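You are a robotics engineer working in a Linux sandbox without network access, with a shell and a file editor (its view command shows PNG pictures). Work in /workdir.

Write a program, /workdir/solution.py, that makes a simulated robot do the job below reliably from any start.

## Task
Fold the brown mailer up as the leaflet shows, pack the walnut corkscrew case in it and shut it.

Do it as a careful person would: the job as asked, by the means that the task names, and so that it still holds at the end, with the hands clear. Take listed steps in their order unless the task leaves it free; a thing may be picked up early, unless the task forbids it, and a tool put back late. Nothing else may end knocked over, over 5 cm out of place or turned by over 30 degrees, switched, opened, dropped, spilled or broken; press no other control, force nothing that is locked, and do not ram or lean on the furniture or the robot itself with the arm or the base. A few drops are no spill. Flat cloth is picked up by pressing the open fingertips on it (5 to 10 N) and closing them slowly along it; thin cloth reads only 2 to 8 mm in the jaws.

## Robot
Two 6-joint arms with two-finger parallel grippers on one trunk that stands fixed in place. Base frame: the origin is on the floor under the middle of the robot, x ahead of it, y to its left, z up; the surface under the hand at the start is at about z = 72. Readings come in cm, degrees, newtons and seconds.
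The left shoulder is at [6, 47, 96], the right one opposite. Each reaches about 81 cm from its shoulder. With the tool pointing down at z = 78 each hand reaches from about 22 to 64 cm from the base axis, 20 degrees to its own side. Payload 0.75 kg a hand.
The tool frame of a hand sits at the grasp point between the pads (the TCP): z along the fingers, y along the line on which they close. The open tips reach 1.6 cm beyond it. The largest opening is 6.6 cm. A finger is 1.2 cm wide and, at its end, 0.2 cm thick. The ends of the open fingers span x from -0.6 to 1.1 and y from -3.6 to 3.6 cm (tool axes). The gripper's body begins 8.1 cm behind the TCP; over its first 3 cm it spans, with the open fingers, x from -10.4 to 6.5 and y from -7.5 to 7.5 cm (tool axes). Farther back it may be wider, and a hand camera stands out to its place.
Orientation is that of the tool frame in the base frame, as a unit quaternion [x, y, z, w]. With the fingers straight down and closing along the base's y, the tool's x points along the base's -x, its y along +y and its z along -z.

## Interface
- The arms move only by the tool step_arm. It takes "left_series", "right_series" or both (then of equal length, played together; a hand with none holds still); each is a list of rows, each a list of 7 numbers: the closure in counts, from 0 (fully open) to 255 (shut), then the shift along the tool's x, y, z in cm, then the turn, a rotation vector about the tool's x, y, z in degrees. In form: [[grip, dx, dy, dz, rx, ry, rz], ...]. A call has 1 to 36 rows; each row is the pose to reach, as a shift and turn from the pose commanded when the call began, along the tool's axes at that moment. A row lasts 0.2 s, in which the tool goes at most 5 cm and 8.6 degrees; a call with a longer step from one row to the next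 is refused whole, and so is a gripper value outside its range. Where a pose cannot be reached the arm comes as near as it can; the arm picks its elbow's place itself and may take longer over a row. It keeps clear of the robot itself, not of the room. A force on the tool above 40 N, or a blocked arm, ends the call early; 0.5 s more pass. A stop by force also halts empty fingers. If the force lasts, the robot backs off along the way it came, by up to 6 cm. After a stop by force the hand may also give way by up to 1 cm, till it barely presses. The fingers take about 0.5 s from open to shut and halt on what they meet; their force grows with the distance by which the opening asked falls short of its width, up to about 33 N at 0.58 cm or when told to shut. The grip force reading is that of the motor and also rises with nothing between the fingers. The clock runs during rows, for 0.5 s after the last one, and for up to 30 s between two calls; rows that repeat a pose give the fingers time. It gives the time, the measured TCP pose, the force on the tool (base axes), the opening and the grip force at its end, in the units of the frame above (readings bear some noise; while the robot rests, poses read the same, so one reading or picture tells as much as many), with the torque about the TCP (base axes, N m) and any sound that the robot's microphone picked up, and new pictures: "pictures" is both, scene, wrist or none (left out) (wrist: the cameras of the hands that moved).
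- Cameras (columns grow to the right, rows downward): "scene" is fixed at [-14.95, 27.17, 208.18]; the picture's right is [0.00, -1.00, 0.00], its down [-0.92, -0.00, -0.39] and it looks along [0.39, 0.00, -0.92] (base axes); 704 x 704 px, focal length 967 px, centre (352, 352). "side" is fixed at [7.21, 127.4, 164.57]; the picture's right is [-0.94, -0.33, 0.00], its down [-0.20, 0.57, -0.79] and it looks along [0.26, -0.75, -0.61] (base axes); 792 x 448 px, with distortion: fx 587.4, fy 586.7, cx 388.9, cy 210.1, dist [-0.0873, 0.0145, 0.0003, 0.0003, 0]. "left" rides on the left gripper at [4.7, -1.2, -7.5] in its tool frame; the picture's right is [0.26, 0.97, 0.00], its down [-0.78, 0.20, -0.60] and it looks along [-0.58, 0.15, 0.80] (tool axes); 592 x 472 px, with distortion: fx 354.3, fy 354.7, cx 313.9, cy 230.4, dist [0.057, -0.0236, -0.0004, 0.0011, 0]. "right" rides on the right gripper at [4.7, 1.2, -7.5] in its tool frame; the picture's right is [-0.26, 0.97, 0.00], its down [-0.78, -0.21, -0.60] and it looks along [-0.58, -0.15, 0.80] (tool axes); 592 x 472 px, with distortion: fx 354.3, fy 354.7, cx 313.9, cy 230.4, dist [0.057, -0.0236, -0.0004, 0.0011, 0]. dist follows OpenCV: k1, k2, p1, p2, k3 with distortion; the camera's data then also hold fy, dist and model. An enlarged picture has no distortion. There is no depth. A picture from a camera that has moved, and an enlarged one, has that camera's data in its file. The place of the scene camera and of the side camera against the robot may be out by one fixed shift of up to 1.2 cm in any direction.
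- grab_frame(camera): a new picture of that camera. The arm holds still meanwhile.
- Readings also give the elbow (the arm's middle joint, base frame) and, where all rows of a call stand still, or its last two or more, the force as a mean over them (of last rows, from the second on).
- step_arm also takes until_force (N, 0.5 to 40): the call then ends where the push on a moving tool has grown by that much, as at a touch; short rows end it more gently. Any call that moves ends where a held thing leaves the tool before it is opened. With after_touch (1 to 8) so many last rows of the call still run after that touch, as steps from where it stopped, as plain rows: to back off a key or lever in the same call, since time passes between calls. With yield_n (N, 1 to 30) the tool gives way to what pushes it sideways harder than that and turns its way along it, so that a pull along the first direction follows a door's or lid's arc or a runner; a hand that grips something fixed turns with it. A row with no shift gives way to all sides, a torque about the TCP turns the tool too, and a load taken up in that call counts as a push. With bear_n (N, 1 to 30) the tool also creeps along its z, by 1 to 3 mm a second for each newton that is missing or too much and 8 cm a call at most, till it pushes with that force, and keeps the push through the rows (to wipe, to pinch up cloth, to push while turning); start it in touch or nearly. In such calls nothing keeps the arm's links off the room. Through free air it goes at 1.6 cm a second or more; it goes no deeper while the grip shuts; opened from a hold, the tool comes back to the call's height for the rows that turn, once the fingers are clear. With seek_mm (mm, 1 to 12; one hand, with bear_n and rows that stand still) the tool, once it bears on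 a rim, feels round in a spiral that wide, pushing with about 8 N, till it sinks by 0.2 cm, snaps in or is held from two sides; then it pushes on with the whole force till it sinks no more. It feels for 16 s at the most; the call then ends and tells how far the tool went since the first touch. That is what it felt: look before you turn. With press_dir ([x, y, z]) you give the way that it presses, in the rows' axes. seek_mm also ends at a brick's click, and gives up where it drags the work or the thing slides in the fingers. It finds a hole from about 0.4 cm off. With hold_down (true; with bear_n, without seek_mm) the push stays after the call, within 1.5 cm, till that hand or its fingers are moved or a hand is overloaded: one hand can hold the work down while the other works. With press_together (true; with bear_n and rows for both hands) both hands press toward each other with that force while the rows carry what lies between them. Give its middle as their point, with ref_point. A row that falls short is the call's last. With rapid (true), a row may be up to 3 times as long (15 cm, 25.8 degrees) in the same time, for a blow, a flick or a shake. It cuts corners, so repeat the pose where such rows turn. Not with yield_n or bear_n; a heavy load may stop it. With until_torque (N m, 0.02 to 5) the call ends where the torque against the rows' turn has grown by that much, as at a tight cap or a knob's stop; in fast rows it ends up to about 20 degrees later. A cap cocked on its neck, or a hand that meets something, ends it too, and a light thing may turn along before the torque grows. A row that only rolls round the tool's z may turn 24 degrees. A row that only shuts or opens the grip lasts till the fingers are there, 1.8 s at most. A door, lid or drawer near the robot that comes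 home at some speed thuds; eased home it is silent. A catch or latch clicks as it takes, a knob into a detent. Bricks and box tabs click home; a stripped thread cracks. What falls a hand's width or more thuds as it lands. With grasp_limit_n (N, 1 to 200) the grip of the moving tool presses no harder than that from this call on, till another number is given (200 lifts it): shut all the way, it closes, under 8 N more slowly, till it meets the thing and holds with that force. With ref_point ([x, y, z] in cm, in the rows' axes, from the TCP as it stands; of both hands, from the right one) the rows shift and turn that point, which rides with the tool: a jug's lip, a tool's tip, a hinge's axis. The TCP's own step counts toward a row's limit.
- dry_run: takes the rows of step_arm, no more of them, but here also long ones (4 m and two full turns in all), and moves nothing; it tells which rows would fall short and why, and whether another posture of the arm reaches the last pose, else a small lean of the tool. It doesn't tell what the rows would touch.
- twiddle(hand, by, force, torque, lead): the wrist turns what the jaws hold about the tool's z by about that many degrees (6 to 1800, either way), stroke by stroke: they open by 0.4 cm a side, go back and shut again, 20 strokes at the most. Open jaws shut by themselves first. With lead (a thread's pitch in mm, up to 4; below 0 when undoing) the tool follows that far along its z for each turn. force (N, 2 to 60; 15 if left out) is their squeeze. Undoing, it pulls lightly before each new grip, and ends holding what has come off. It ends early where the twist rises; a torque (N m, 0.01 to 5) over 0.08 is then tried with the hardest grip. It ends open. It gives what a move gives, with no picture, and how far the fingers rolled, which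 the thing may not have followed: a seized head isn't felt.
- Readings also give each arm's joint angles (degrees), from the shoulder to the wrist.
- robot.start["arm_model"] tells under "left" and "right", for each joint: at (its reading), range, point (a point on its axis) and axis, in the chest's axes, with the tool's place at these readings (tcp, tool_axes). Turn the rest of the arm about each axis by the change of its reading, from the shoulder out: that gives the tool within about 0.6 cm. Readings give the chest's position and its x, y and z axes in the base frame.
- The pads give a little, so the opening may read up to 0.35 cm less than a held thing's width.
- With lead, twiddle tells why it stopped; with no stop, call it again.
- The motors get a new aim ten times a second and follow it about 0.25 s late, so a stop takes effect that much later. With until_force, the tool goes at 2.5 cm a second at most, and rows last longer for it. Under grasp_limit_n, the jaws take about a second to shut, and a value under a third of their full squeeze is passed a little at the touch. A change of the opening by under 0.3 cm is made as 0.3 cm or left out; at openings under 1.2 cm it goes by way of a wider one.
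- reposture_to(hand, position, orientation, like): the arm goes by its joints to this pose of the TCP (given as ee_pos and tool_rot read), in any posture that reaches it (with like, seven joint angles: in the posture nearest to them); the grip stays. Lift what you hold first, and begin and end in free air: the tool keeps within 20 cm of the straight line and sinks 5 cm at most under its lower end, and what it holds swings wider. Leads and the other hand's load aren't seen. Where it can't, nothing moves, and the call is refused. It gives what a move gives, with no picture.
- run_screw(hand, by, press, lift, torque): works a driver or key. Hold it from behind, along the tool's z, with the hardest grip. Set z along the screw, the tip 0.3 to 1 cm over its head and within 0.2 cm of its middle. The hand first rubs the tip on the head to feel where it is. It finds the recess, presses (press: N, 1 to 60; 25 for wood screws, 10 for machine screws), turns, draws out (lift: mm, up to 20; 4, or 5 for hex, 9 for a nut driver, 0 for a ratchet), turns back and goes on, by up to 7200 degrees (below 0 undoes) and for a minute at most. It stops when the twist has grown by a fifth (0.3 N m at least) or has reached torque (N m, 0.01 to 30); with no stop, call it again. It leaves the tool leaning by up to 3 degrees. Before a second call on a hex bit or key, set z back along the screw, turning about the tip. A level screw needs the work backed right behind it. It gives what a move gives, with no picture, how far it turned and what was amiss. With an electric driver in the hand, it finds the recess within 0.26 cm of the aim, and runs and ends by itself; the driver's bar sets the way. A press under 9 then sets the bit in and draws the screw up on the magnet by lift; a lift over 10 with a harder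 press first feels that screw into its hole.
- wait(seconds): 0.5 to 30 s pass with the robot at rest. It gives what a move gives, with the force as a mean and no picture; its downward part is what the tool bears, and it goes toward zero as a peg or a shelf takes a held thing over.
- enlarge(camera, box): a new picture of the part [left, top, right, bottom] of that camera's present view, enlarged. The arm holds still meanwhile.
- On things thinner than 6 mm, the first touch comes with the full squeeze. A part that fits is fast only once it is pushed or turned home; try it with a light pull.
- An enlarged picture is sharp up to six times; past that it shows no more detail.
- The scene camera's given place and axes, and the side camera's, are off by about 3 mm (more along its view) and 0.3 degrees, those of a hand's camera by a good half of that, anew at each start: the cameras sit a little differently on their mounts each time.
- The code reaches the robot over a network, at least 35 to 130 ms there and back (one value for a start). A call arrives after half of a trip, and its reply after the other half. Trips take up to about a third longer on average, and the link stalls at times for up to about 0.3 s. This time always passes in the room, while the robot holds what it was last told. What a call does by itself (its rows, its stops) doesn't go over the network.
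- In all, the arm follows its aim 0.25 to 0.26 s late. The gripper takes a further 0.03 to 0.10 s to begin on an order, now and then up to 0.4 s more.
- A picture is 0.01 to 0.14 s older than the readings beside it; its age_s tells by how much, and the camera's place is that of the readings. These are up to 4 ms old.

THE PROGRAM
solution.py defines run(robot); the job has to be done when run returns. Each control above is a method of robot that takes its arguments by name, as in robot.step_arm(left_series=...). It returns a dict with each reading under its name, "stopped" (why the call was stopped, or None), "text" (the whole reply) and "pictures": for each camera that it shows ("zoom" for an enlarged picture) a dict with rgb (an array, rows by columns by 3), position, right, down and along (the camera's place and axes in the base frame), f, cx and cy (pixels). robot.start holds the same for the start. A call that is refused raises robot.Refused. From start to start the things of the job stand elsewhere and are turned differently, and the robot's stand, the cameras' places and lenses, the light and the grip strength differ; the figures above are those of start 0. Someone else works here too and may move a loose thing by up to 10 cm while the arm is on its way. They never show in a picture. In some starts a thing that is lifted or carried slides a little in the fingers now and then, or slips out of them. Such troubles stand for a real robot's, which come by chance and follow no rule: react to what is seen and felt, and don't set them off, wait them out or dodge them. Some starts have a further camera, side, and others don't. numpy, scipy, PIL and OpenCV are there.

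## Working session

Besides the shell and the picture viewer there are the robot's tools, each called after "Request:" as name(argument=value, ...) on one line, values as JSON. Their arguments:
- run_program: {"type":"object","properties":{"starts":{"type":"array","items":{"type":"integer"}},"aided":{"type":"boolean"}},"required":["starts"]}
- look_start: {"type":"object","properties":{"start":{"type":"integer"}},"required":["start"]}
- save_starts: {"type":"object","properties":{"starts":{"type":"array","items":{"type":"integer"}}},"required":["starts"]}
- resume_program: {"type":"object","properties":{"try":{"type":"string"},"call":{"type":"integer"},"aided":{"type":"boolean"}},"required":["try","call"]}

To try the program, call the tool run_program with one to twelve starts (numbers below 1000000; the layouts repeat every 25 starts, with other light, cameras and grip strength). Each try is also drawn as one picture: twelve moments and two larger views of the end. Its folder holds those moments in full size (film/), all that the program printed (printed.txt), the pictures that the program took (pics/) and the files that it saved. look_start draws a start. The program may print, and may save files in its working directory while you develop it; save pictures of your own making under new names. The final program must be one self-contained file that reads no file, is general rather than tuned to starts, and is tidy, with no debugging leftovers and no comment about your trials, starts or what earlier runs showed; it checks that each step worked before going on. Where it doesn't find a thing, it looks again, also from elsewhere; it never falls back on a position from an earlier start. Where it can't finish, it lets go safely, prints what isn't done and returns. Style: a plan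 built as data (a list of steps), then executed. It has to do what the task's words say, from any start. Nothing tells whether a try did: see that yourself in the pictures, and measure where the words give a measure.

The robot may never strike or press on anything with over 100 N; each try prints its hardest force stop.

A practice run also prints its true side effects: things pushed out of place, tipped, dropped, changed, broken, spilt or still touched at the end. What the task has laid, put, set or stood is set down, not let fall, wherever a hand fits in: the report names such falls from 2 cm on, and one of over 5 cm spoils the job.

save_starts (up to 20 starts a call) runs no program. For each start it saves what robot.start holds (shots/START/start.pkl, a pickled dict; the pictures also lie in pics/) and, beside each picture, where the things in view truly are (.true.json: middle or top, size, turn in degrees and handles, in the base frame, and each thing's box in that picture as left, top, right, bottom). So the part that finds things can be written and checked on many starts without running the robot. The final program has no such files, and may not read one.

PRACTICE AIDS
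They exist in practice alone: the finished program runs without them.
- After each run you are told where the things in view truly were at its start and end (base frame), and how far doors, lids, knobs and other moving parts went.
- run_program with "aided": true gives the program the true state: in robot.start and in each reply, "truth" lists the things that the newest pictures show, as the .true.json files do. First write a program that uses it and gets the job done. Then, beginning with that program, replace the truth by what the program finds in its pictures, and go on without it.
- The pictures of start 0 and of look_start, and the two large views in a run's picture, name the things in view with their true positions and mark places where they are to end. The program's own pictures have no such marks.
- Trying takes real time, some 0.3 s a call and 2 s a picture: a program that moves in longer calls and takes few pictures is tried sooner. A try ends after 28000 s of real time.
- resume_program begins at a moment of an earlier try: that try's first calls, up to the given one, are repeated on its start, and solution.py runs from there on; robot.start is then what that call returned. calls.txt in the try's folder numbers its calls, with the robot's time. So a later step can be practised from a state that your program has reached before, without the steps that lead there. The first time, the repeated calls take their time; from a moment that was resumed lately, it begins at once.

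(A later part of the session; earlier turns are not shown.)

```bash
cd /workdir && cat src/a_geom.py src/b_arm.py src/c_model.py
```

```text
import re
from collections import Counter, namedtuple
from contextlib import suppress
from functools import partial
from itertools import cycle
from math import acos, atan2, cos, degrees, hypot, radians, sin

import cv2
import numpy as np
from scipy.ndimage import map_coordinates
from scipy.optimize import least_squares
from scipy.spatial import cKDTree
from scipy.spatial.transform import Rotation

TABLE = 72.0
OPEN = 6.6      # largest opening of the jaws
TIP = np.array([0.25, 0, 1.6])      # the middle of the fingers' ends, in the tool's frame
CASE = (12.5, 4.8, 2.8)
HANDS = ("left", "right")
SIDE = {"left": -1, "right": 1}


class Failed(Exception):
    """A step did not work and cannot be made good."""


# ---------------------------------------------------------------- geometry

def unit(v):
    v = np.asarray(v, float)
    return v / np.linalg.norm(v)


def wrap(a, period=360.0):
    return (a + period / 2) % period - period / 2


def rot(vec):
    """Rotation matrix of a rotation vector in degrees."""
    return cv2.Rodrigues(np.radians(np.asarray(vec, float)))[0]


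def rotvec(R):
    return np.degrees(Rotation.from_matrix(R).as_rotvec())


def rot_y(a):
    c, s = cos(radians(a)), sin(radians(a))
    return np.array([[c, 0, s], [0, 1, 0], [-s, 0, c]])


def rot_z(a):
    c, s = cos(radians(a)), sin(radians(a))
    return np.array([[c, -s, 0], [s, c, 0], [0, 0, 1]])


def pose(p=(0, 0, 0), R=np.eye(3)):
    T = np.eye(4)
    T[:3, :3], T[:3, 3] = R, p
    return T


def inv(T):
    return pose(-T[:3, :3].T @ T[:3, 3], T[:3, :3].T)


def apply(T, points):
    return np.asarray(points, float) @ T[:3, :3].T + T[:3, 3]


def nudge(x):
    """Pose of a shift and a rotation vector."""
    return pose(x[:3], rot(x[3:6]))


def flat(x, y, yaw):
    """Pose of a thing that lies on the table."""
    return pose((x, y, TABLE), rot_z(yaw))


def yaw_of(T):
    return degrees(atan2(T[1, 0], T[0, 0]))


def aim(heading, lean, roll=0.0):
    """Tool axes: fingers down, leaning towards a heading; at roll 0 the jaws close across the heading."""
    return rot_z(heading) @ rot_y(180 - lean) @ rot_z(roll)


def blend(A, B, s):
    return pose(A[:3, 3] + s * (B[:3, 3] - A[:3, 3]), A[:3, :3] @ rot(s * rotvec(A[:3, :3].T @ B[:3, :3])))


def apart(A, B):
    """Distance and angle between two poses."""
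    return np.linalg.norm(A[:3, 3] - B[:3, 3]), np.linalg.norm(rotvec(A[:3, :3].T @ B[:3, :3]))


# ---------------------------------------------------------------- the arms

STIFFNESS = 100 * np.array([70, 300, 260, 20, 40, 15])      # of the joints, in N cm for each radian


class Arm:
    """Kinematics of one arm, with the errors of its readings."""

    load = np.zeros((0, 3))     # points of what the hand carries, in the tool's frame

    def __init__(self, hand, start):
        model = start["arm_model"][hand]
        point = np.array(model["point"]) + start["chest position"]
        self.hand, self.side = hand, SIDE[hand]
        self.shoulder = point[1]
        upper = point[3] - point[1]
        self.upper = np.linalg.norm(upper)
        self.crook = degrees(acos(upper[2] / self.upper)) * np.sign(upper[0]) - model["at"][1]
        self.fore = np.linalg.norm(point[5] - point[3])
        self.tool = np.linalg.norm(np.array(model["tcp"]) + start["chest position"] - point[5])
        self.range = np.delete(model["range"], 2, 0) + [2.0, -2.0]
        self.offset = np.zeros(6)       # true joint angles less the readings
        self.shift = np.zeros(3)        # true place of the shoulder less the nominal one
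        self.mount = np.zeros(6)        # error of the hand camera's mount
        self.take(start)
        self.commanded = self.read.copy()
        self.goal = self.q.copy()       # readings that the last move aimed at
        self.drag = np.zeros(6)         # the way that each joint last moved
        self.lag = np.array([0.11, 0.65, 0.43, 0.16, 0.23, 0.16])   # degrees by which friction holds each joint back
        self.sag = np.array([0, 0.03, -0.04, 0, 0.08, 0])           # degrees by which each rests off its command
        self.opening = OPEN             # the opening last asked for
        self.braced = False             # while the hand holds the work down, its joints are not led anew

    def take(self, reply):
        self.read = pose(reply[self.hand + "_ee_pos"], Rotation.from_quat(reply[self.hand + "_tool_rot"]).as_matrix())
        self.q = np.delete(reply[self.hand + "_joint angles"], 2).astype(float)
        self.gap = reply[self.hand + "_finger_gap"]
        self.force = np.array(reply[self.hand + "_wrist_force"])

    def links(self, q):
        """Elbow, wrist and tool pose at nominal joint angles."""
        waist = rot_z(self.side * q[0])
        fore = waist @ rot_y(q[1] + q[2])
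        R = fore @ rot_z(self.side * q[3]) @ rot_y(q[4]) @ rot_z(self.side * q[5])
        elbow = self.shoulder + self.upper * (waist @ rot_y(q[1] + self.crook))[:, 2]
        wrist = elbow + self.fore * fore[:, 2]
        return elbow, wrist, pose(wrist + self.tool * R[:, 2], R)

    def forward(self, q):
        return self.links(q)[2]

    def true_at(self, q, read=None):
        """Where the tool truly is at these readings."""
        T = pose(self.shift) @ self.forward(q + self.offset)
        return T if read is None else T @ inv(self.forward(q)) @ read

    def true(self):
        return self.true_at(self.q, self.read)

    def loaded(self, T, force):
        """The pose to ask for so that the fingertips, held at T, push with a force."""
        q = self.reach(T)
        tip = apply(T, TIP)
        levers = np.array([apply(self.true_at(q + 0.01 * e), TIP) - tip for e in np.eye(6)]) / radians(0.01)
        return self.true_at(q + np.degrees(levers @ force / STIFFNESS))

    def lead(self, q):
        """Joint angles to ask for so that the arm comes to rest at q; the shoulder's share grows with the reach."""
        _, wrist, T = self.links(q)
        extra = (np.linalg.norm(((wrist + T[:3, 3]) / 2 - self.shoulder)[:2]) - 35) * np.eye(6)[1]
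        return q + (self.lag + 0.0105 * extra) * self.drag - self.sag - 0.028 * extra

    def learn(self):
        """Put the miss at the end of a move through free air down to friction and sag."""
        q = self.solve(self.true())
        if q is not None and abs(self.q[4]) > 12:
            miss = np.clip(q - self.goal, -0.8, 0.8)
            self.sag = self.sag + 0.5 * miss
            self.lag = np.clip(self.lag - 0.08 * miss * self.drag, 0.05, 1.3)

    def joints(self, T):
        """Readings at which the tool is truly at T or stretched towards it, whatever the joints' ranges."""
        w = T[:3, 3] - self.tool * T[:3, 2] - self.shoulder - self.shift
        d = np.clip(np.linalg.norm(w), 12, self.upper + self.fore - 0.1)
        heading, drop = degrees(atan2(w[1], w[0])), degrees(atan2(hypot(w[0], w[1]), w[2]))
        lift = drop - degrees(acos((self.upper ** 2 + d * d - self.fore ** 2) / (2 * self.upper * d))) - self.crook
        fore = drop + degrees(acos((self.fore ** 2 + d * d - self.upper ** 2) / (2 * self.fore * d)))
        M = (rot_z(heading) @ rot_y(fore)).T @ T[:3, :3]
        return np.array([self.side * heading, lift, fore - lift, self.side * degrees(atan2(M[1, 2], M[0, 2])),
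                         degrees(acos(np.clip(M[2, 2], -1, 1))), self.side * degrees(atan2(M[2, 1], -M[2, 0]))]) - self.offset

    def bounds(self):
        """The joints' ranges, short of a straight elbow."""
        low, high = self.range.T.copy()
        low[2] = self.crook + 19 - self.offset[2]
        return low, high

    def solve(self, T):
        """Readings at which the tool is truly at T, or None where it is out of reach."""
        q, (low, high) = self.joints(T), self.bounds()
        return q if np.all(q > low) and np.all(q < high) else None

    def reach(self, T):
        """Readings for a pose; at the end of the arm's range the hand leans a little about its fingertips."""
        def miss(q):
            E = inv(T) @ self.true_at(q)
            return np.r_[100 * (apply(E, TIP) - TIP), rotvec(E[:3, :3])]

        q = self.solve(T)
        if q is None:
            fit = least_squares(miss, np.clip(self.joints(T), *self.bounds()), bounds=self.bounds(), max_nfev=30)
            q, self.leant = fit.x, np.linalg.norm(fit.fun)
            if self.leant > 12:
                raise Failed(f"the {self.hand} hand cannot reach {np.round(T[:3, 3], 1)}")
        return q


class Rig:
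    """Both arms."""

    clicks = 0      # how many have been heard

    def __init__(self, robot):
        self.robot = robot
        self.arms = {h: Arm(h, robot.start) for h in HANDS}
        self.reply = robot.start

    def take(self, reply):
        self.reply = reply
        self.clicks += "click" in reply["text"]
        for arm in self.arms.values():
            arm.take(reply)
        return reply

    def swing_path(self, hand, corners):
        """Joint readings, one set a row, along straight lines in joint space."""
        arm = self.arms[hand]
        path = [arm.goal]
        for q in corners:
            start = path[-1]
            fine = [arm.forward(start + s * (q - start)) for s in np.linspace(0, 1, 13)]
            far, turn = 12 * np.max([apart(A, B) for A, B in zip(fine, fine[1:])], 0)
            n = max(2, int(np.ceil(max(far / 4.2, turn / 7.2, np.abs(q - start).max() / 10))))
            path += [start + (q - start) * i / n for i in range(1, n + 1)]
        return path[1:]

    @staticmethod
    def bridge(start, row):
        """As many rows as it takes to get from poses to a row."""
        n = 1 + int(max(np.max(np.divide(apart(start[h], T), (4.9, 8.4))) for h, (T, _) in row.items()))
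        return [{h: (blend(start[h], T, (k + 1) / n), gap) for h, (T, gap) in row.items()} for k in range(n)]

    def rows(self, paths, gaps):
        """For each row and hand the pose to command and the opening; each joint is led by its friction."""
        n = max(len(p) for p in paths.values())
        rows = [{h: (self.arms[h].commanded, self.arms[h].opening) for h in paths}]
        for i in range(n):
            last, row = rows[-1], {}
            for hand, path in paths.items():
                arm, q = self.arms[hand], path[min(i, len(path) - 1)]
                if not arm.braced:
                    arm.drag = np.clip(arm.drag + (q - arm.goal) / 0.15, -1, 1)
                if gaps.get(hand) is not None:
                    arm.opening = float(np.clip(np.broadcast_to(gaps[hand], n)[i], 0, OPEN))
                arm.goal = q
                row[hand] = arm.forward(arm.lead(q)), arm.opening
            rows += self.bridge({h: T for h, (T, _) in last.items()}, row)
        return rows[1:]

    def play(self, paths, gaps=None, free=False, **options):
        """Play joint paths together; gaps gives the jaws' opening row by row."""
        rows = self.rows(paths, gaps if isinstance(gaps, dict) else dict.fromkeys(paths, gaps))
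        while rows:
            series = {}
            for hand in paths:
                arm, part = self.arms[hand], [row[hand] for row in rows[:36]]
                steps = [(inv(arm.commanded) @ T, gap) for T, gap in part]
                series[hand + "_series"] = [[round(255 * (1 - gap / OPEN)), *map(float, T[:3, 3]), *map(float, rotvec(T[:3, :3]))]
                                            for T, gap in steps]
                arm.commanded = part[-1][0]
            why = self.take(self.robot.step_arm(**series, **options))["stopped"] or ""
            if "left the tool" in why and not any(len(self.arms[h].load) for h in paths):
                done = int(re.search(r"row (\d+)", why).group(1))
                for hand in paths:
                    self.arms[hand].commanded = self.arms[hand].read
                rows = self.bridge({h: self.arms[h].read for h in paths}, rows[done - 1]) + rows[done:]
                continue
            if why or "out of reach" in self.reply["text"]:
                for hand in paths:
                    arm = self.arms[hand]
                    arm.goal, arm.commanded, arm.drag = arm.q.copy(), arm.read.copy(), np.zeros(6)
                if "until_force" in options:
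                    return False
                raise Failed(why or "a pose was out of reach")
            rows = rows[36:]
        for hand in paths if free else ():
            self.arms[hand].learn()
        return True

    def move(self, ways, speed=12.0, gaps=None, spin=32.0, **options):
        """Move the hands together along straight lines through true poses; gaps: one opening, or one for each pose."""
        ways = {h: [self.arms[h].true_at(self.arms[h].goal)] + (w if isinstance(w, list) else [w]) for h, w in ways.items()}
        gaps = gaps if isinstance(gaps, dict) else dict.fromkeys(ways, gaps)
        stages = {h: np.r_[self.arms[h].opening, g] for h, g in gaps.items() if np.ndim(g)}
        paths, openings = {h: [self.arms[h].goal] for h in ways}, {h: [] for h in stages}
        for k in range(1, len(ways[min(ways)])):
            far, turn = np.max([apart(w[k - 1], w[k]) for w in ways.values()], 0)
            shut = max([abs(s[k] - s[k - 1]) for s in stages.values()], default=0)
            n = max(1, int(np.ceil(max(far / speed, turn / spin, shut / speed) / 0.2 - 0.05)))
            for hand, way in ways.items():
                for i in range(1, n + 1):
                    paths[hand].append(self.arms[hand].reach(blend(way[k - 1], way[k], i / n)))
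            for hand, s in stages.items():
                openings[hand] += list(np.linspace(s[k - 1], s[k], n + 1)[1:])
        return self.play({h: p[1:] for h, p in paths.items()}, {**gaps, **openings}, **options)

    def swing(self, goals, gap=None):
        """Move the hands through free air to true poses."""
        return self.play({h: self.swing_path(h, [self.arms[h].reach(T)]) for h, T in goals.items()}, gap, free=True)

    def rest(self, hands, rows=1, gap=None, **options):
        return self.play({h: [self.arms[h].goal] * rows for h in hands}, gap, **options)

    def withdraw(self, hand):
        """From wherever a hand has been stopped, open it a little and draw it back and up."""
        arm = self.arms[hand]
        grip, up = round(255 * (1 - min(arm.gap + 1.5, OPEN) / OPEN)), arm.commanded[2, :3]
        relief = inv(arm.commanded) @ arm.read
        rows = [[grip, *map(float, relief[:3, 3] + s * (up - [0, 0, 1])), 0, 0, 0] for s in (0, 0, 0, 0.3, 0.7, 1.5, 2.5, 3.5, 4.5)]
        self.take(self.robot.step_arm(**{hand + "_series": rows}, grasp_limit_n=200))
        arm.commanded = arm.read.copy() if self.reply["stopped"] else arm.commanded @ pose(rows[-1][1:4])
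        arm.goal, arm.drag, arm.opening = arm.q.copy(), np.zeros(6), OPEN * (1 - grip / 255)

    def settle(self, hand):
        """Make the robot's commanded pose that of the last move again."""
        arm = self.arms[hand]
        turn = Rotation.from_matrix(arm.commanded[:3, :3]).as_quat()
        self.take(self.robot.reposture_to(hand=hand, position=arm.commanded[:3, 3].tolist(), orientation=turn.tolist(),
                                          like=np.insert(arm.goal, 2, 0).tolist()))


# ---------------------------------------------------------------- the mailer
# Its frame: X to the right, Y towards the lid, z up from the table, the origin under the middle of the base.

CARD = 0.3      # thickness of the board
WALL = 4.8      # height of the walls over their creases
MIRROR_X, MIRROR_Y = np.diag([-1.0, 1, 1, 1]), np.diag([1.0, -1, 1, 1])


def both_halves(half):
    return half + [(-x, y) for x, y in half[::-1]]


def list_panels():
    """Each panel: its parent, a point and the direction of its crease, and its outline when flat."""
    ear = [(8.48, 5.48), (12.9, 5.48), (13.28, 5.87), (13.28, 8.2), (10.75, 9.65), (8.48, 9.78)]
    panels = {
        "base": (None, (0, 0), (1, 0), both_halves([(8.84, -5.15), (8.84, 5.15)])),
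        "front": ("base", (0, -5.15), (-1, 0),
                  both_halves([(0.3, -8.9), (0.9, -9.35), (1.07, -9.95), (8.6, -9.95), (8.6, -5.15)])),
        "back": ("base", (0, 5.15), (1, 0), both_halves([(8.6, 5.15), (8.6, 9.95)])),
        "lid": ("back", (0, 9.95), (1, 0), both_halves([(7.8, 9.95), (7.8, 19.9)])),
        "tuck": ("lid", (0, 19.9), (1, 0),
                 both_halves([(7.27, 19.9), (7.27, 22.1), (7.1, 22.95), (6.68, 23.56), (6.05, 24), (5.2, 24.15)]))}
    for hand, s in SIDE.items():
        for name, parent, x, outline in (
                ("front ear", "front", 8.48, [(x, -y) for x, y in ear[::-1]]),
                ("back ear", "back", 8.48, ear),
                ("outer", "base", 8.84, [(8.84, -5.33), (13.64, -5.33), (13.64, 5.33), (8.84, 5.33)]),
                ("top", hand + " outer", 13.64, [(13.64, -4.92), (14.31, -4.9), (14.31, 4.9), (13.64, 4.92)]),
                ("inner", hand + " top", 14.31, [(14.31, -4.9), (18.97, -4.62), (18.97, 4.62), (14.31, 4.9)]),
                ("wing", "lid", 7.7, [(7.7, 10.2), (8.4, 10.35), (9.2, 10.8), (10, 11.7), (10.8, 13), (11.63, 14.45),
                                      (11.63, 17.9), (7.7, 19.33)])):
            panels[f"{hand} {name}"] = (parent, (s * x, 0), (0, -s), [(s * x, y) for x, y in outline[::s]])
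    return panels


PANELS = list_panels()


def panel_poses(angles):
    """For each panel, the motion that takes it from the flat blank to its place at these fold angles."""
    poses = {None: np.eye(4)}
    for name, (parent, point, axis, _) in PANELS.items():
        R, p = rot(np.r_[axis, 0] * angles.get(name, 0.0)), np.r_[point, CARD / 2]
        poses[name] = poses[parent] @ pose(p - R @ p, R)
    return poses


def on_panel(name, angles, x, y, z=0.0):
    """Where a point of the flat blank lies at these fold angles."""
    return apply(panel_poses(angles)[name], (x, y, z))
```

```bash
cd /workdir && cat src/c_room.py src/d_see.py src/e_eyes.py
```

```text
# ---------------------------------------------------------------- ways through free air

def block(low, high, step=1.3):
    """Points on the faces of a box."""
    grid = np.stack(np.meshgrid(*[np.linspace(a, b, max(2, int((b - a) / step) + 2)) for a, b in zip(low, high)]), -1)
    grid = grid.reshape(-1, 3)
    return grid[((grid == low) | (grid == high)).any(1)]


def sheet(outline, step=0.7):
    """Points all over a panel."""
    corners = np.float32(outline)
    grid = np.stack(np.meshgrid(*[np.arange(a, b, step) for a, b in zip(corners.min(0), corners.max(0))]), -1).reshape(-1, 2)
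    inner = [p for p in grid if cv2.pointPolygonTest(corners, tuple(map(float, p)), False) > 0]
    rim = [a + (b - a) * s for a, b in zip(corners, np.roll(corners, -1, 0))
           for s in np.arange(0, 1, step / np.linalg.norm(b - a))]
    return np.c_[np.array(inner + rim), np.full(len(inner + rim), CARD / 2)]


SHEETS = {name: sheet(panel[3]) for name, panel in PANELS.items()}
GRIPPER = np.vstack([block((-3, -7.5, -11), (3.5, 7.5, -8.1)), block((-4, -4, -24), (4, 4, -11), 2.5),
                     block((-11.5, -2.8, -14), (-3, 2.8, -8.5), 1.8), block((3, -3, -10), (6.5, 3, -6.5), 1.8)])
FINGER = np.array([(0.25 + x * min(0.55 + 0.26 * d, 2.5), y * min(0.2 + 0.36 * d, 2.8), 1.6 - d)
                   for d in np.arange(0, 9.7, 0.8) for x in (-1, 0, 1) for y in (0, 1)])


CASE_POINTS = block((-6.25, -2.4, 0), (6.25, 2.4, 2.8), 1.0)


def hand_points(gap):
    finger = FINGER + (0, gap / 2, 0)
    return np.vstack([GRIPPER, finger, finger * (1, -1, 1)])


def card_points(angles):
    poses = panel_poses(angles)
    return np.vstack([apply(poses[name], points) for name, points in SHEETS.items()])


def find_route(arm, goal, gap, obstacles, room=2.0):
    """Joint readings of the corners of a short way to a goal that keeps the hand clear of obstacles, table and trunk."""
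    shape, tree = np.vstack([hand_points(gap), arm.load]), cKDTree(obstacles)

    def clearance(q):
        P = apply(arm.true_at(q), shape)
        trunk = np.hypot(np.maximum(P[:, 0] - 16.5, 0), np.maximum(P[:, 2] - 89.5, 0))
        return min(tree.query(P, distance_upper_bound=room)[0].min(), P[:, 2].min() - TABLE, trunk.min(), room)

    def length(a, b):
        far, turn = apart(places[a], places[b])
        return far + 0.3 * max(turn, 0.7 * np.abs(nodes[a] - nodes[b]).max())

    def margin(a, b):
        if (a, b) not in margins:
            steps = np.linspace(0, 1, int(length(a, b) / 1.3) + 3)[1:-1 if b == 1 else None]
            margins[a, b] = 0.0
            for s in steps:
                wanted = min(room, (ends[0] + 0.15 * s * length(a, b)) if a == 0 else room,
                             (ends[1] + 0.15 * (1 - s) * length(a, b)) if b == 1 else room)
                margins[a, b] = min(margins[a, b], clearance(nodes[a] + s * (nodes[b] - nodes[a])) - wanted)
        return margins[a, b]

    nodes, margins = [arm.goal, goal], {}
    ends, places = [clearance(q) - 0.1 for q in nodes], [arm.true_at(q) for q in nodes]
    if margin(0, 1) == 0:
        return [goal]
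    groups = [[], [], []]
    for group, T in zip(groups, (places[0], arm.true_at((arm.goal + goal) / 2), places[1])):
        for shift in [(x, -arm.side * y, z) for x in (0, -5, 5) for y in (0, 6, 14) for z in (0, 5, 11, 18)]:
            q = arm.solve(pose(shift) @ T)
            if q is not None and q[4] > 10 and clearance(q) == room:
                group.append(len(nodes))
                nodes.append(q)
                places.append(pose(shift) @ T)
    routes = [(0, k, 1) for k in range(2, len(nodes))] + [(0, a, b, 1) for a in groups[0] for b in groups[2]] + [(0, 1)]
    routes.sort(key=lambda r: sum(length(a, b) + 2 for a, b in zip(r, r[1:])))
    best, least = (0, 1), margin(0, 1)
    for route in routes:
        legs = sorted(zip(route, route[1:]), key=lambda leg: (leg not in margins, min(leg)))
        if all(margin(*leg) > least for leg in legs):
            best, least = route, min(margin(*leg) for leg in legs)
        if least == 0 or len(margins) > 250:
            break
    return [nodes[k] for k in best[1:]]


# ---------------------------------------------------------------- pictures

class View:
    """A picture with its camera."""

    def __init__(self, picture):
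        self.rgb = np.asarray(picture["rgb"])
        self.f = np.array([picture["f"], picture.get("fy", picture["f"])])
        self.centre = np.array([picture["cx"], picture["cy"]]) - 0.5
        self.dist = picture.get("dist")
        axes = np.stack([picture["right"], picture["down"], picture["along"]], 1)
        self.pose = pose(picture["position"], Rotation.from_matrix(axes).as_matrix())
        self.size = np.array(self.rgb.shape[1::-1])
        image = cv2.GaussianBlur(self.rgb.astype(np.float32), (0, 0), 0.8)
        self.light = image.mean(2)
        self.warm = np.log((image[..., 0] + 6) / (image[..., 1] + 6))
        self.green = -self.warm / 2 + np.log((image[..., 1] + 6) / (image[..., 2] + 6)) / 2

    def project(self, points, camera=None):
        c = apply(inv(self.pose if camera is None else camera), points)
        depth = np.maximum(c[..., 2], 0.3 * np.linalg.norm(c, axis=-1))
        x, y = c[..., 0] / depth, c[..., 1] / depth
        if self.dist is not None:
            k1, k2, p1, p2, k3 = self.dist
            r = np.minimum(x * x + y * y, 2.0)
            g = 1 + r * (k1 + r * (k2 + r * k3))
            x, y = x * g + 2 * p1 * x * y + p2 * (r + 2 * x * x), y * g + p1 * (r + 2 * y * y) + 2 * p2 * x * y
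        return np.stack([x, y], -1) * self.f + self.centre

    def inside(self, uv, margin=3):
        return np.all((uv > margin) & (uv < self.size - margin), -1)

    @staticmethod
    def at(image, uv):
        return map_coordinates(image, [uv[..., 1], uv[..., 0]], order=1, mode="nearest")


HALF_OUTLINE = [
    (0, -8.88), (0.55, -9.0), (0.9, -9.35), (1.07, -9.95), (8.6, -9.95), (8.6, -9.78), (10.75, -9.65), (13.28, -8.2),
    (13.28, -5.87), (12.9, -5.48), (13.72, -5.33), (13.72, -4.93), (14.3, -4.9), (18.97, -4.62), (18.97, -1),
    (19.25, -0.8), (19.25, 0.8), (18.97, 1), (18.97, 4.62), (14.3, 4.9), (13.72, 4.93), (13.72, 5.33), (12.9, 5.48),
    (13.28, 5.87), (13.28, 8.2), (10.75, 9.65), (8.6, 9.78), (8.6, 9.95), (7.8, 10), (7.8, 10.2), (8.4, 10.35),
    (9.2, 10.8), (10, 11.7), (10.8, 13), (11.63, 14.45), (11.63, 17.9), (7.8, 19.3), (7.8, 20), (7.27, 20),
    (7.27, 22.1), (7.1, 22.95), (6.68, 23.56), (6.05, 24), (5.2, 24.15), (0, 24.15)]
OUTLINE = np.array(HALF_OUTLINE + [(-x, y) for x, y in HALF_OUTLINE[-2:0:-1]])
SLOTS = [np.array([(x - 0.235, -1.08), (x - 0.235, 1.08), (x + 0.235, 1.08), (x + 0.235, -1.08)]) for x in (-8.2, 8.2)]


def edge_points(polygons, height, step=0.3):
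    """Points along the longer edges of polygons, with their outward normals."""
    points, normals = [], []
    for corners in polygons:
        for a, b in zip(corners, np.roll(corners, -1, 0)):
            length = np.linalg.norm(b - a)
            n = int(length / step) if length > 0.7 else 0
            for k in range(n):
                points.append([*(a + (b - a) * (k + 0.5) / n), height])
                normals.append([(b - a)[1] / length, (a - b)[0] / length, 0])
    return np.array(points), np.array(normals)


BLANK_EDGE = edge_points([OUTLINE] + SLOTS, CARD)


def plan_view(view, height, scale):
    """Pixels of a grid of table places, with the grid's first corner."""
    corner = np.array([5.0, -45.0])
    x, y = np.meshgrid(np.arange(0, 80, 1 / scale), np.arange(0, 105, 1 / scale))
    uv = view.project(np.stack([x + corner[0], y + corner[1], np.full_like(x, height)], -1))
    return uv, corner


def table_tone(warm, light):
    """The commonest tone among the greenest parts: that of the table."""
    tones = warm[light > 0.6 * np.median(light)]
    tones = tones[tones < np.percentile(tones, 10) + 0.08]
    return np.median(tones)


def find_table_edge(view):
    """The y at which the table ends on the right."""
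    x, y = np.meshgrid(np.arange(30, 70, 0.5), np.arange(10, -40, -0.25))
    uv = view.project(np.stack([x, y, np.full_like(x, TABLE)], -1))
    warm, green = view.at(view.warm, uv), view.at(view.green, uv)
    alike = np.abs(warm - table_tone(warm[:80], view.at(view.light, uv[:80]))) < 0.06
    table = alike & (green > np.median(green[:80][alike[:80]]) - 0.05) & view.inside(uv)
    return y[np.argmax(np.cumsum(table.mean(1) - 0.15)), 0]


def search_blank(view):
    """Rough pose of the flat blank, and how well its outline matches."""
    scale = 2
    uv, corner = plan_view(view, TABLE + CARD, scale)
    seen = view.inside(uv)
    warm, light = view.at(view.warm, uv), view.at(view.light, uv)
    tone = warm - table_tone(warm[seen], light[seen])
    score = ((tone > 0.27) & (tone < 0.65)).astype(np.float32) - (tone < 0.07) * (light > 0.7 * np.median(light[seen]))
    score = cv2.copyMakeBorder((score * seen).astype(np.float32), 60, 60, 60, 60, cv2.BORDER_CONSTANT)
    best = (-1, None)
    for yaw in range(0, 360, 3):
        inner = np.zeros((121, 121), np.uint8)
        cv2.fillPoly(inner, [np.int32((OUTLINE @ rot_z(yaw)[:2, :2].T * scale + 60) * 16)], 1, shift=4)
        ring = cv2.dilate(inner, np.ones((9, 9), np.uint8)) - inner
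        shape = (inner / inner.sum() - ring / ring.sum()).astype(np.float32) / 2
        _, top, _, where = cv2.minMaxLoc(cv2.matchTemplate(score, shape, cv2.TM_CCORR))
        if top > best[0]:
            best = (top, flat(*(corner + np.array(where) / scale), yaw))
    return best[1], best[0]


def find_edges(view, camera, points, normals, reach):
    """Where the board truly ends near each model point: the points used, their pixels and the edges' normals."""
    uv = view.project(points, camera)
    along = view.project(points + 0.02 * np.cross([0, 0, 1], normals), camera) - uv
    across = along[:, ::-1] * [1, -1] / (np.linalg.norm(along, axis=1)[:, None] + 1e-9)
    across *= np.sign(((view.project(points + 0.02 * normals, camera) - uv) * across).sum(1))[:, None]
    rays = points - camera[:3, 3]
    use = np.flatnonzero(view.inside(uv) & (rays @ camera[:3, 2] > 0.6 * np.linalg.norm(rays, axis=1)))
    if len(use) < 10:
        return use[:0], uv[:0], across[:0]
    steps = np.arange(-reach - 5, reach + 5.1, 0.5)
    line = uv[use, None] + steps[None, :, None] * across[use, None]
    warm, light = view.at(view.warm, line), view.at(view.light, line)
    red = np.maximum(warm - np.percentile(warm, 5) - 0.15, 0) * light
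    fall = red[:, 8:-12] - red[:, 12:-8]
    fall = fall * (warm[:, :-20] - warm[:, 20:] > 0.2) * (light[:, 20:] > 0.45 * light[:, :-20])
    k = np.clip(fall.argmax(1), 1, fall.shape[1] - 2)
    a, b, c = (fall[np.arange(len(k)), k + i] for i in (-1, 0, 1))
    offset = steps[10:-10][k] + 0.6 + 0.25 * np.clip((a - c) / np.minimum(a - 2 * b + c, -1e-6), -1, 1)
    good = b > 0.06 * np.median(light[:, :-20])
    return use[good], (uv[use] + offset[:, None] * across[use])[good], across[use][good]


def fit_outline(view, camera_of, spread, reaches):
    """Fit the parameters of a camera pose in the blank's frame to the blank's outline."""
    points, normals = BLANK_EDGE
    x, found = np.zeros(len(spread)), None
    for reach in reaches:
        use, uv, across = found = find_edges(view, camera_of(x), points, normals, reach)
        if len(use) < 25:
            return None

        def misfit(x):
            return np.r_[((view.project(points[use], camera_of(x)) - uv) * across).sum(1), x / spread]

        fit = least_squares(misfit, x, loss="cauchy", f_scale=max(0.7, reach / 5))
        x, close = fit.x, np.abs(fit.fun[:len(use)]) < 1.2
    return x, (points[found[0][close]], found[1][close], found[2][close])


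# ---------------------------------------------------------------- looking and calibrating

class Eyes:
    """Finds things with the scene camera and calibrates the arms against the flat blank."""

    def __init__(self, rig):
        self.rig, self.robot = rig, rig.robot
        self.scene = View(rig.robot.start["pictures"]["scene"])
        self.camera = self.scene.pose       # the scene camera's pose, corrected once the blank is measured
        self.sights = {h: [] for h in HANDS}

    def grab(self):
        view = View(self.robot.grab_frame(camera="scene")["pictures"]["scene"])
        view.pose = self.camera
        return view

    def zoom(self, points):
        """An enlarged picture of the part of the scene that holds these points."""
        uv = self.scene.project(points, self.camera)
        middle, half = (uv.max(0) + uv.min(0)) / 2, (uv.max(0) - uv.min(0)).max() / 2 + 8
        half = min(max(half, self.scene.size.min() / 12), self.scene.size.min() / 2)
        middle = np.clip(middle, half, self.scene.size - half)
        box = [int(v) for v in (*(middle - half), *(middle + half))]
        view = View(self.robot.enlarge(camera="scene", box=box)["pictures"]["zoom"])
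        view.pose = self.camera
        return view

    def find_blank(self, first=False):
        """Pose of the flat blank."""
        self.last_full = self.grab()
        rough, match = search_blank(self.last_full)
        if match < 0.5:
            raise Failed("the flat mailer is not in sight")
        view = self.zoom(apply(rough, np.c_[OUTLINE, np.zeros(len(OUTLINE))]))

        def placed(x):
            return rough @ pose((x[0], x[1], 0), rot_z(x[2]))

        def camera(x):
            return pose(x[3] * view.pose[:3, 2]) @ view.pose if first else view.pose

        fit = fit_outline(view, lambda x: inv(placed(x)) @ camera(x), np.array([2, 2, 5, 1.0]), (20, 8, 4, 2))
        if fit is None:
            raise Failed("the mailer's outline is not clear")
        self.camera = camera(fit[0])
        return placed(fit[0])

    def forget(self, hand):
        self.sights[hand] = []

    def sees_case(self, case):
        return True

    def sight(self, hand, blank):
        """Take a picture of the blank from the hand and add it to the arm's calibration."""
        arm = self.rig.arms[hand]
        view = View(self.robot.grab_frame(camera=hand)["pictures"][hand])
        mount = inv(arm.read) @ view.pose
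        guess = inv(blank) @ arm.true() @ mount @ nudge(arm.mount)
        if len(self.sights[hand]) < 2:
            guess = self.line_up(view, guess)
        fit = fit_outline(view, lambda x: guess @ nudge(x), np.array([1, 1, 1, 3, 3, 3.0]), (30, 15, 7, 3, 2))
        if fit is None or len(fit[1][0]) < 60:
            return False
        points, uv, across = fit[1]
        self.sights[hand].append((view, arm.q, arm.read, mount, apply(blank, points), uv, across))
        self.calibrate(hand)
        return True

    @staticmethod
    def line_up(view, camera):
        """Turn a badly known camera till the blank's outline lies between board and table."""
        points, normals = BLANK_EDGE[0][:-14:3], BLANK_EDGE[1][:-14:3]
        tone = view.warm - table_tone(view.warm[::4, ::4], view.light[::4, ::4])
        score = ((tone > 0.25) * 1.0 - (tone < 0.1)) * (view.light > 0.45 * np.percentile(view.light, 80))

        def match(C):
            inner, outer = view.project(points - 0.6 * normals, C), view.project(points + 0.6 * normals, C)
            seen = view.inside(inner) & view.inside(outer)
            return (view.at(score, inner[seen]) - view.at(score, outer[seen])).sum()

        steps = np.arange(-9, 9.1, 1.5)
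        return max((camera @ pose(R=rot([a, b, c])) for a in steps for b in steps for c in (-5, -2.5, 0, 2.5, 5)), key=match)

    def calibrate(self, hand):
        arm = self.rig.arms[hand]
        spread = np.array([1, 1, 1, 3, 3, 3, 1, 1, 0.6, 0.15, 0.15, 0.15, 0.2, 0.2, 0.2])

        def misfit(x):
            arm.offset, arm.shift, arm.mount = x[:6], x[6:9], x[9:15]
            out = [x[:15] / spread, x[15:] / np.tile([0.04, 0.04, 0.04, 0.12, 0.12, 0.12], len(self.sights[hand]))]
            for own, (view, q, read, mount, points, uv, across) in zip(x[15:].reshape(-1, 6), self.sights[hand]):
                camera = arm.true_at(q, read) @ mount @ nudge(arm.mount) @ nudge(own)
                out.append(((view.project(points, camera) - uv) * across).sum(1) / 1.5)
            return np.concatenate(out)

        start = np.r_[arm.offset, arm.shift, arm.mount, np.zeros(6 * len(self.sights[hand]))]
        fit = least_squares(misfit, start, max_nfev=8)
        misfit(fit.x)
        self.residual = fit.x[15:].reshape(-1, 6)


def survey_poses(arm, blank):
    """Poses from which the hand's camera sees the blank, with the wrist turned various ways."""
    middle = apply(blank, [0, 4, 0])
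    ray = middle - arm.shoulder
    heading = degrees(atan2(ray[1], ray[0]))
    poses = []
    for back, height, lean, roll in ((12, 21, 0, 0), (8, 16, 10, 55), (7, 12, 25, 0), (8, 16, 10, -55), (6, 19, -12, 0)):
        R = aim(heading, lean, roll)
        for nearer in range(0, 24, 3):
            T = pose(middle + back * unit(R[:, 0] * [1, 1, 0]) - nearer * unit(ray * [1, 1, 0]) + [0, 0, height], R)
            T[0, 3] = max(T[0, 3], 25)
            if arm.solve(pose(2 * unit(ray)) @ T) is not None:
                poses.append(T)
                break
    return poses


def parked(hand):
    return pose((29, -SIDE[hand] * 33, TABLE + 32), aim(SIDE[hand] * 31, 0))
```

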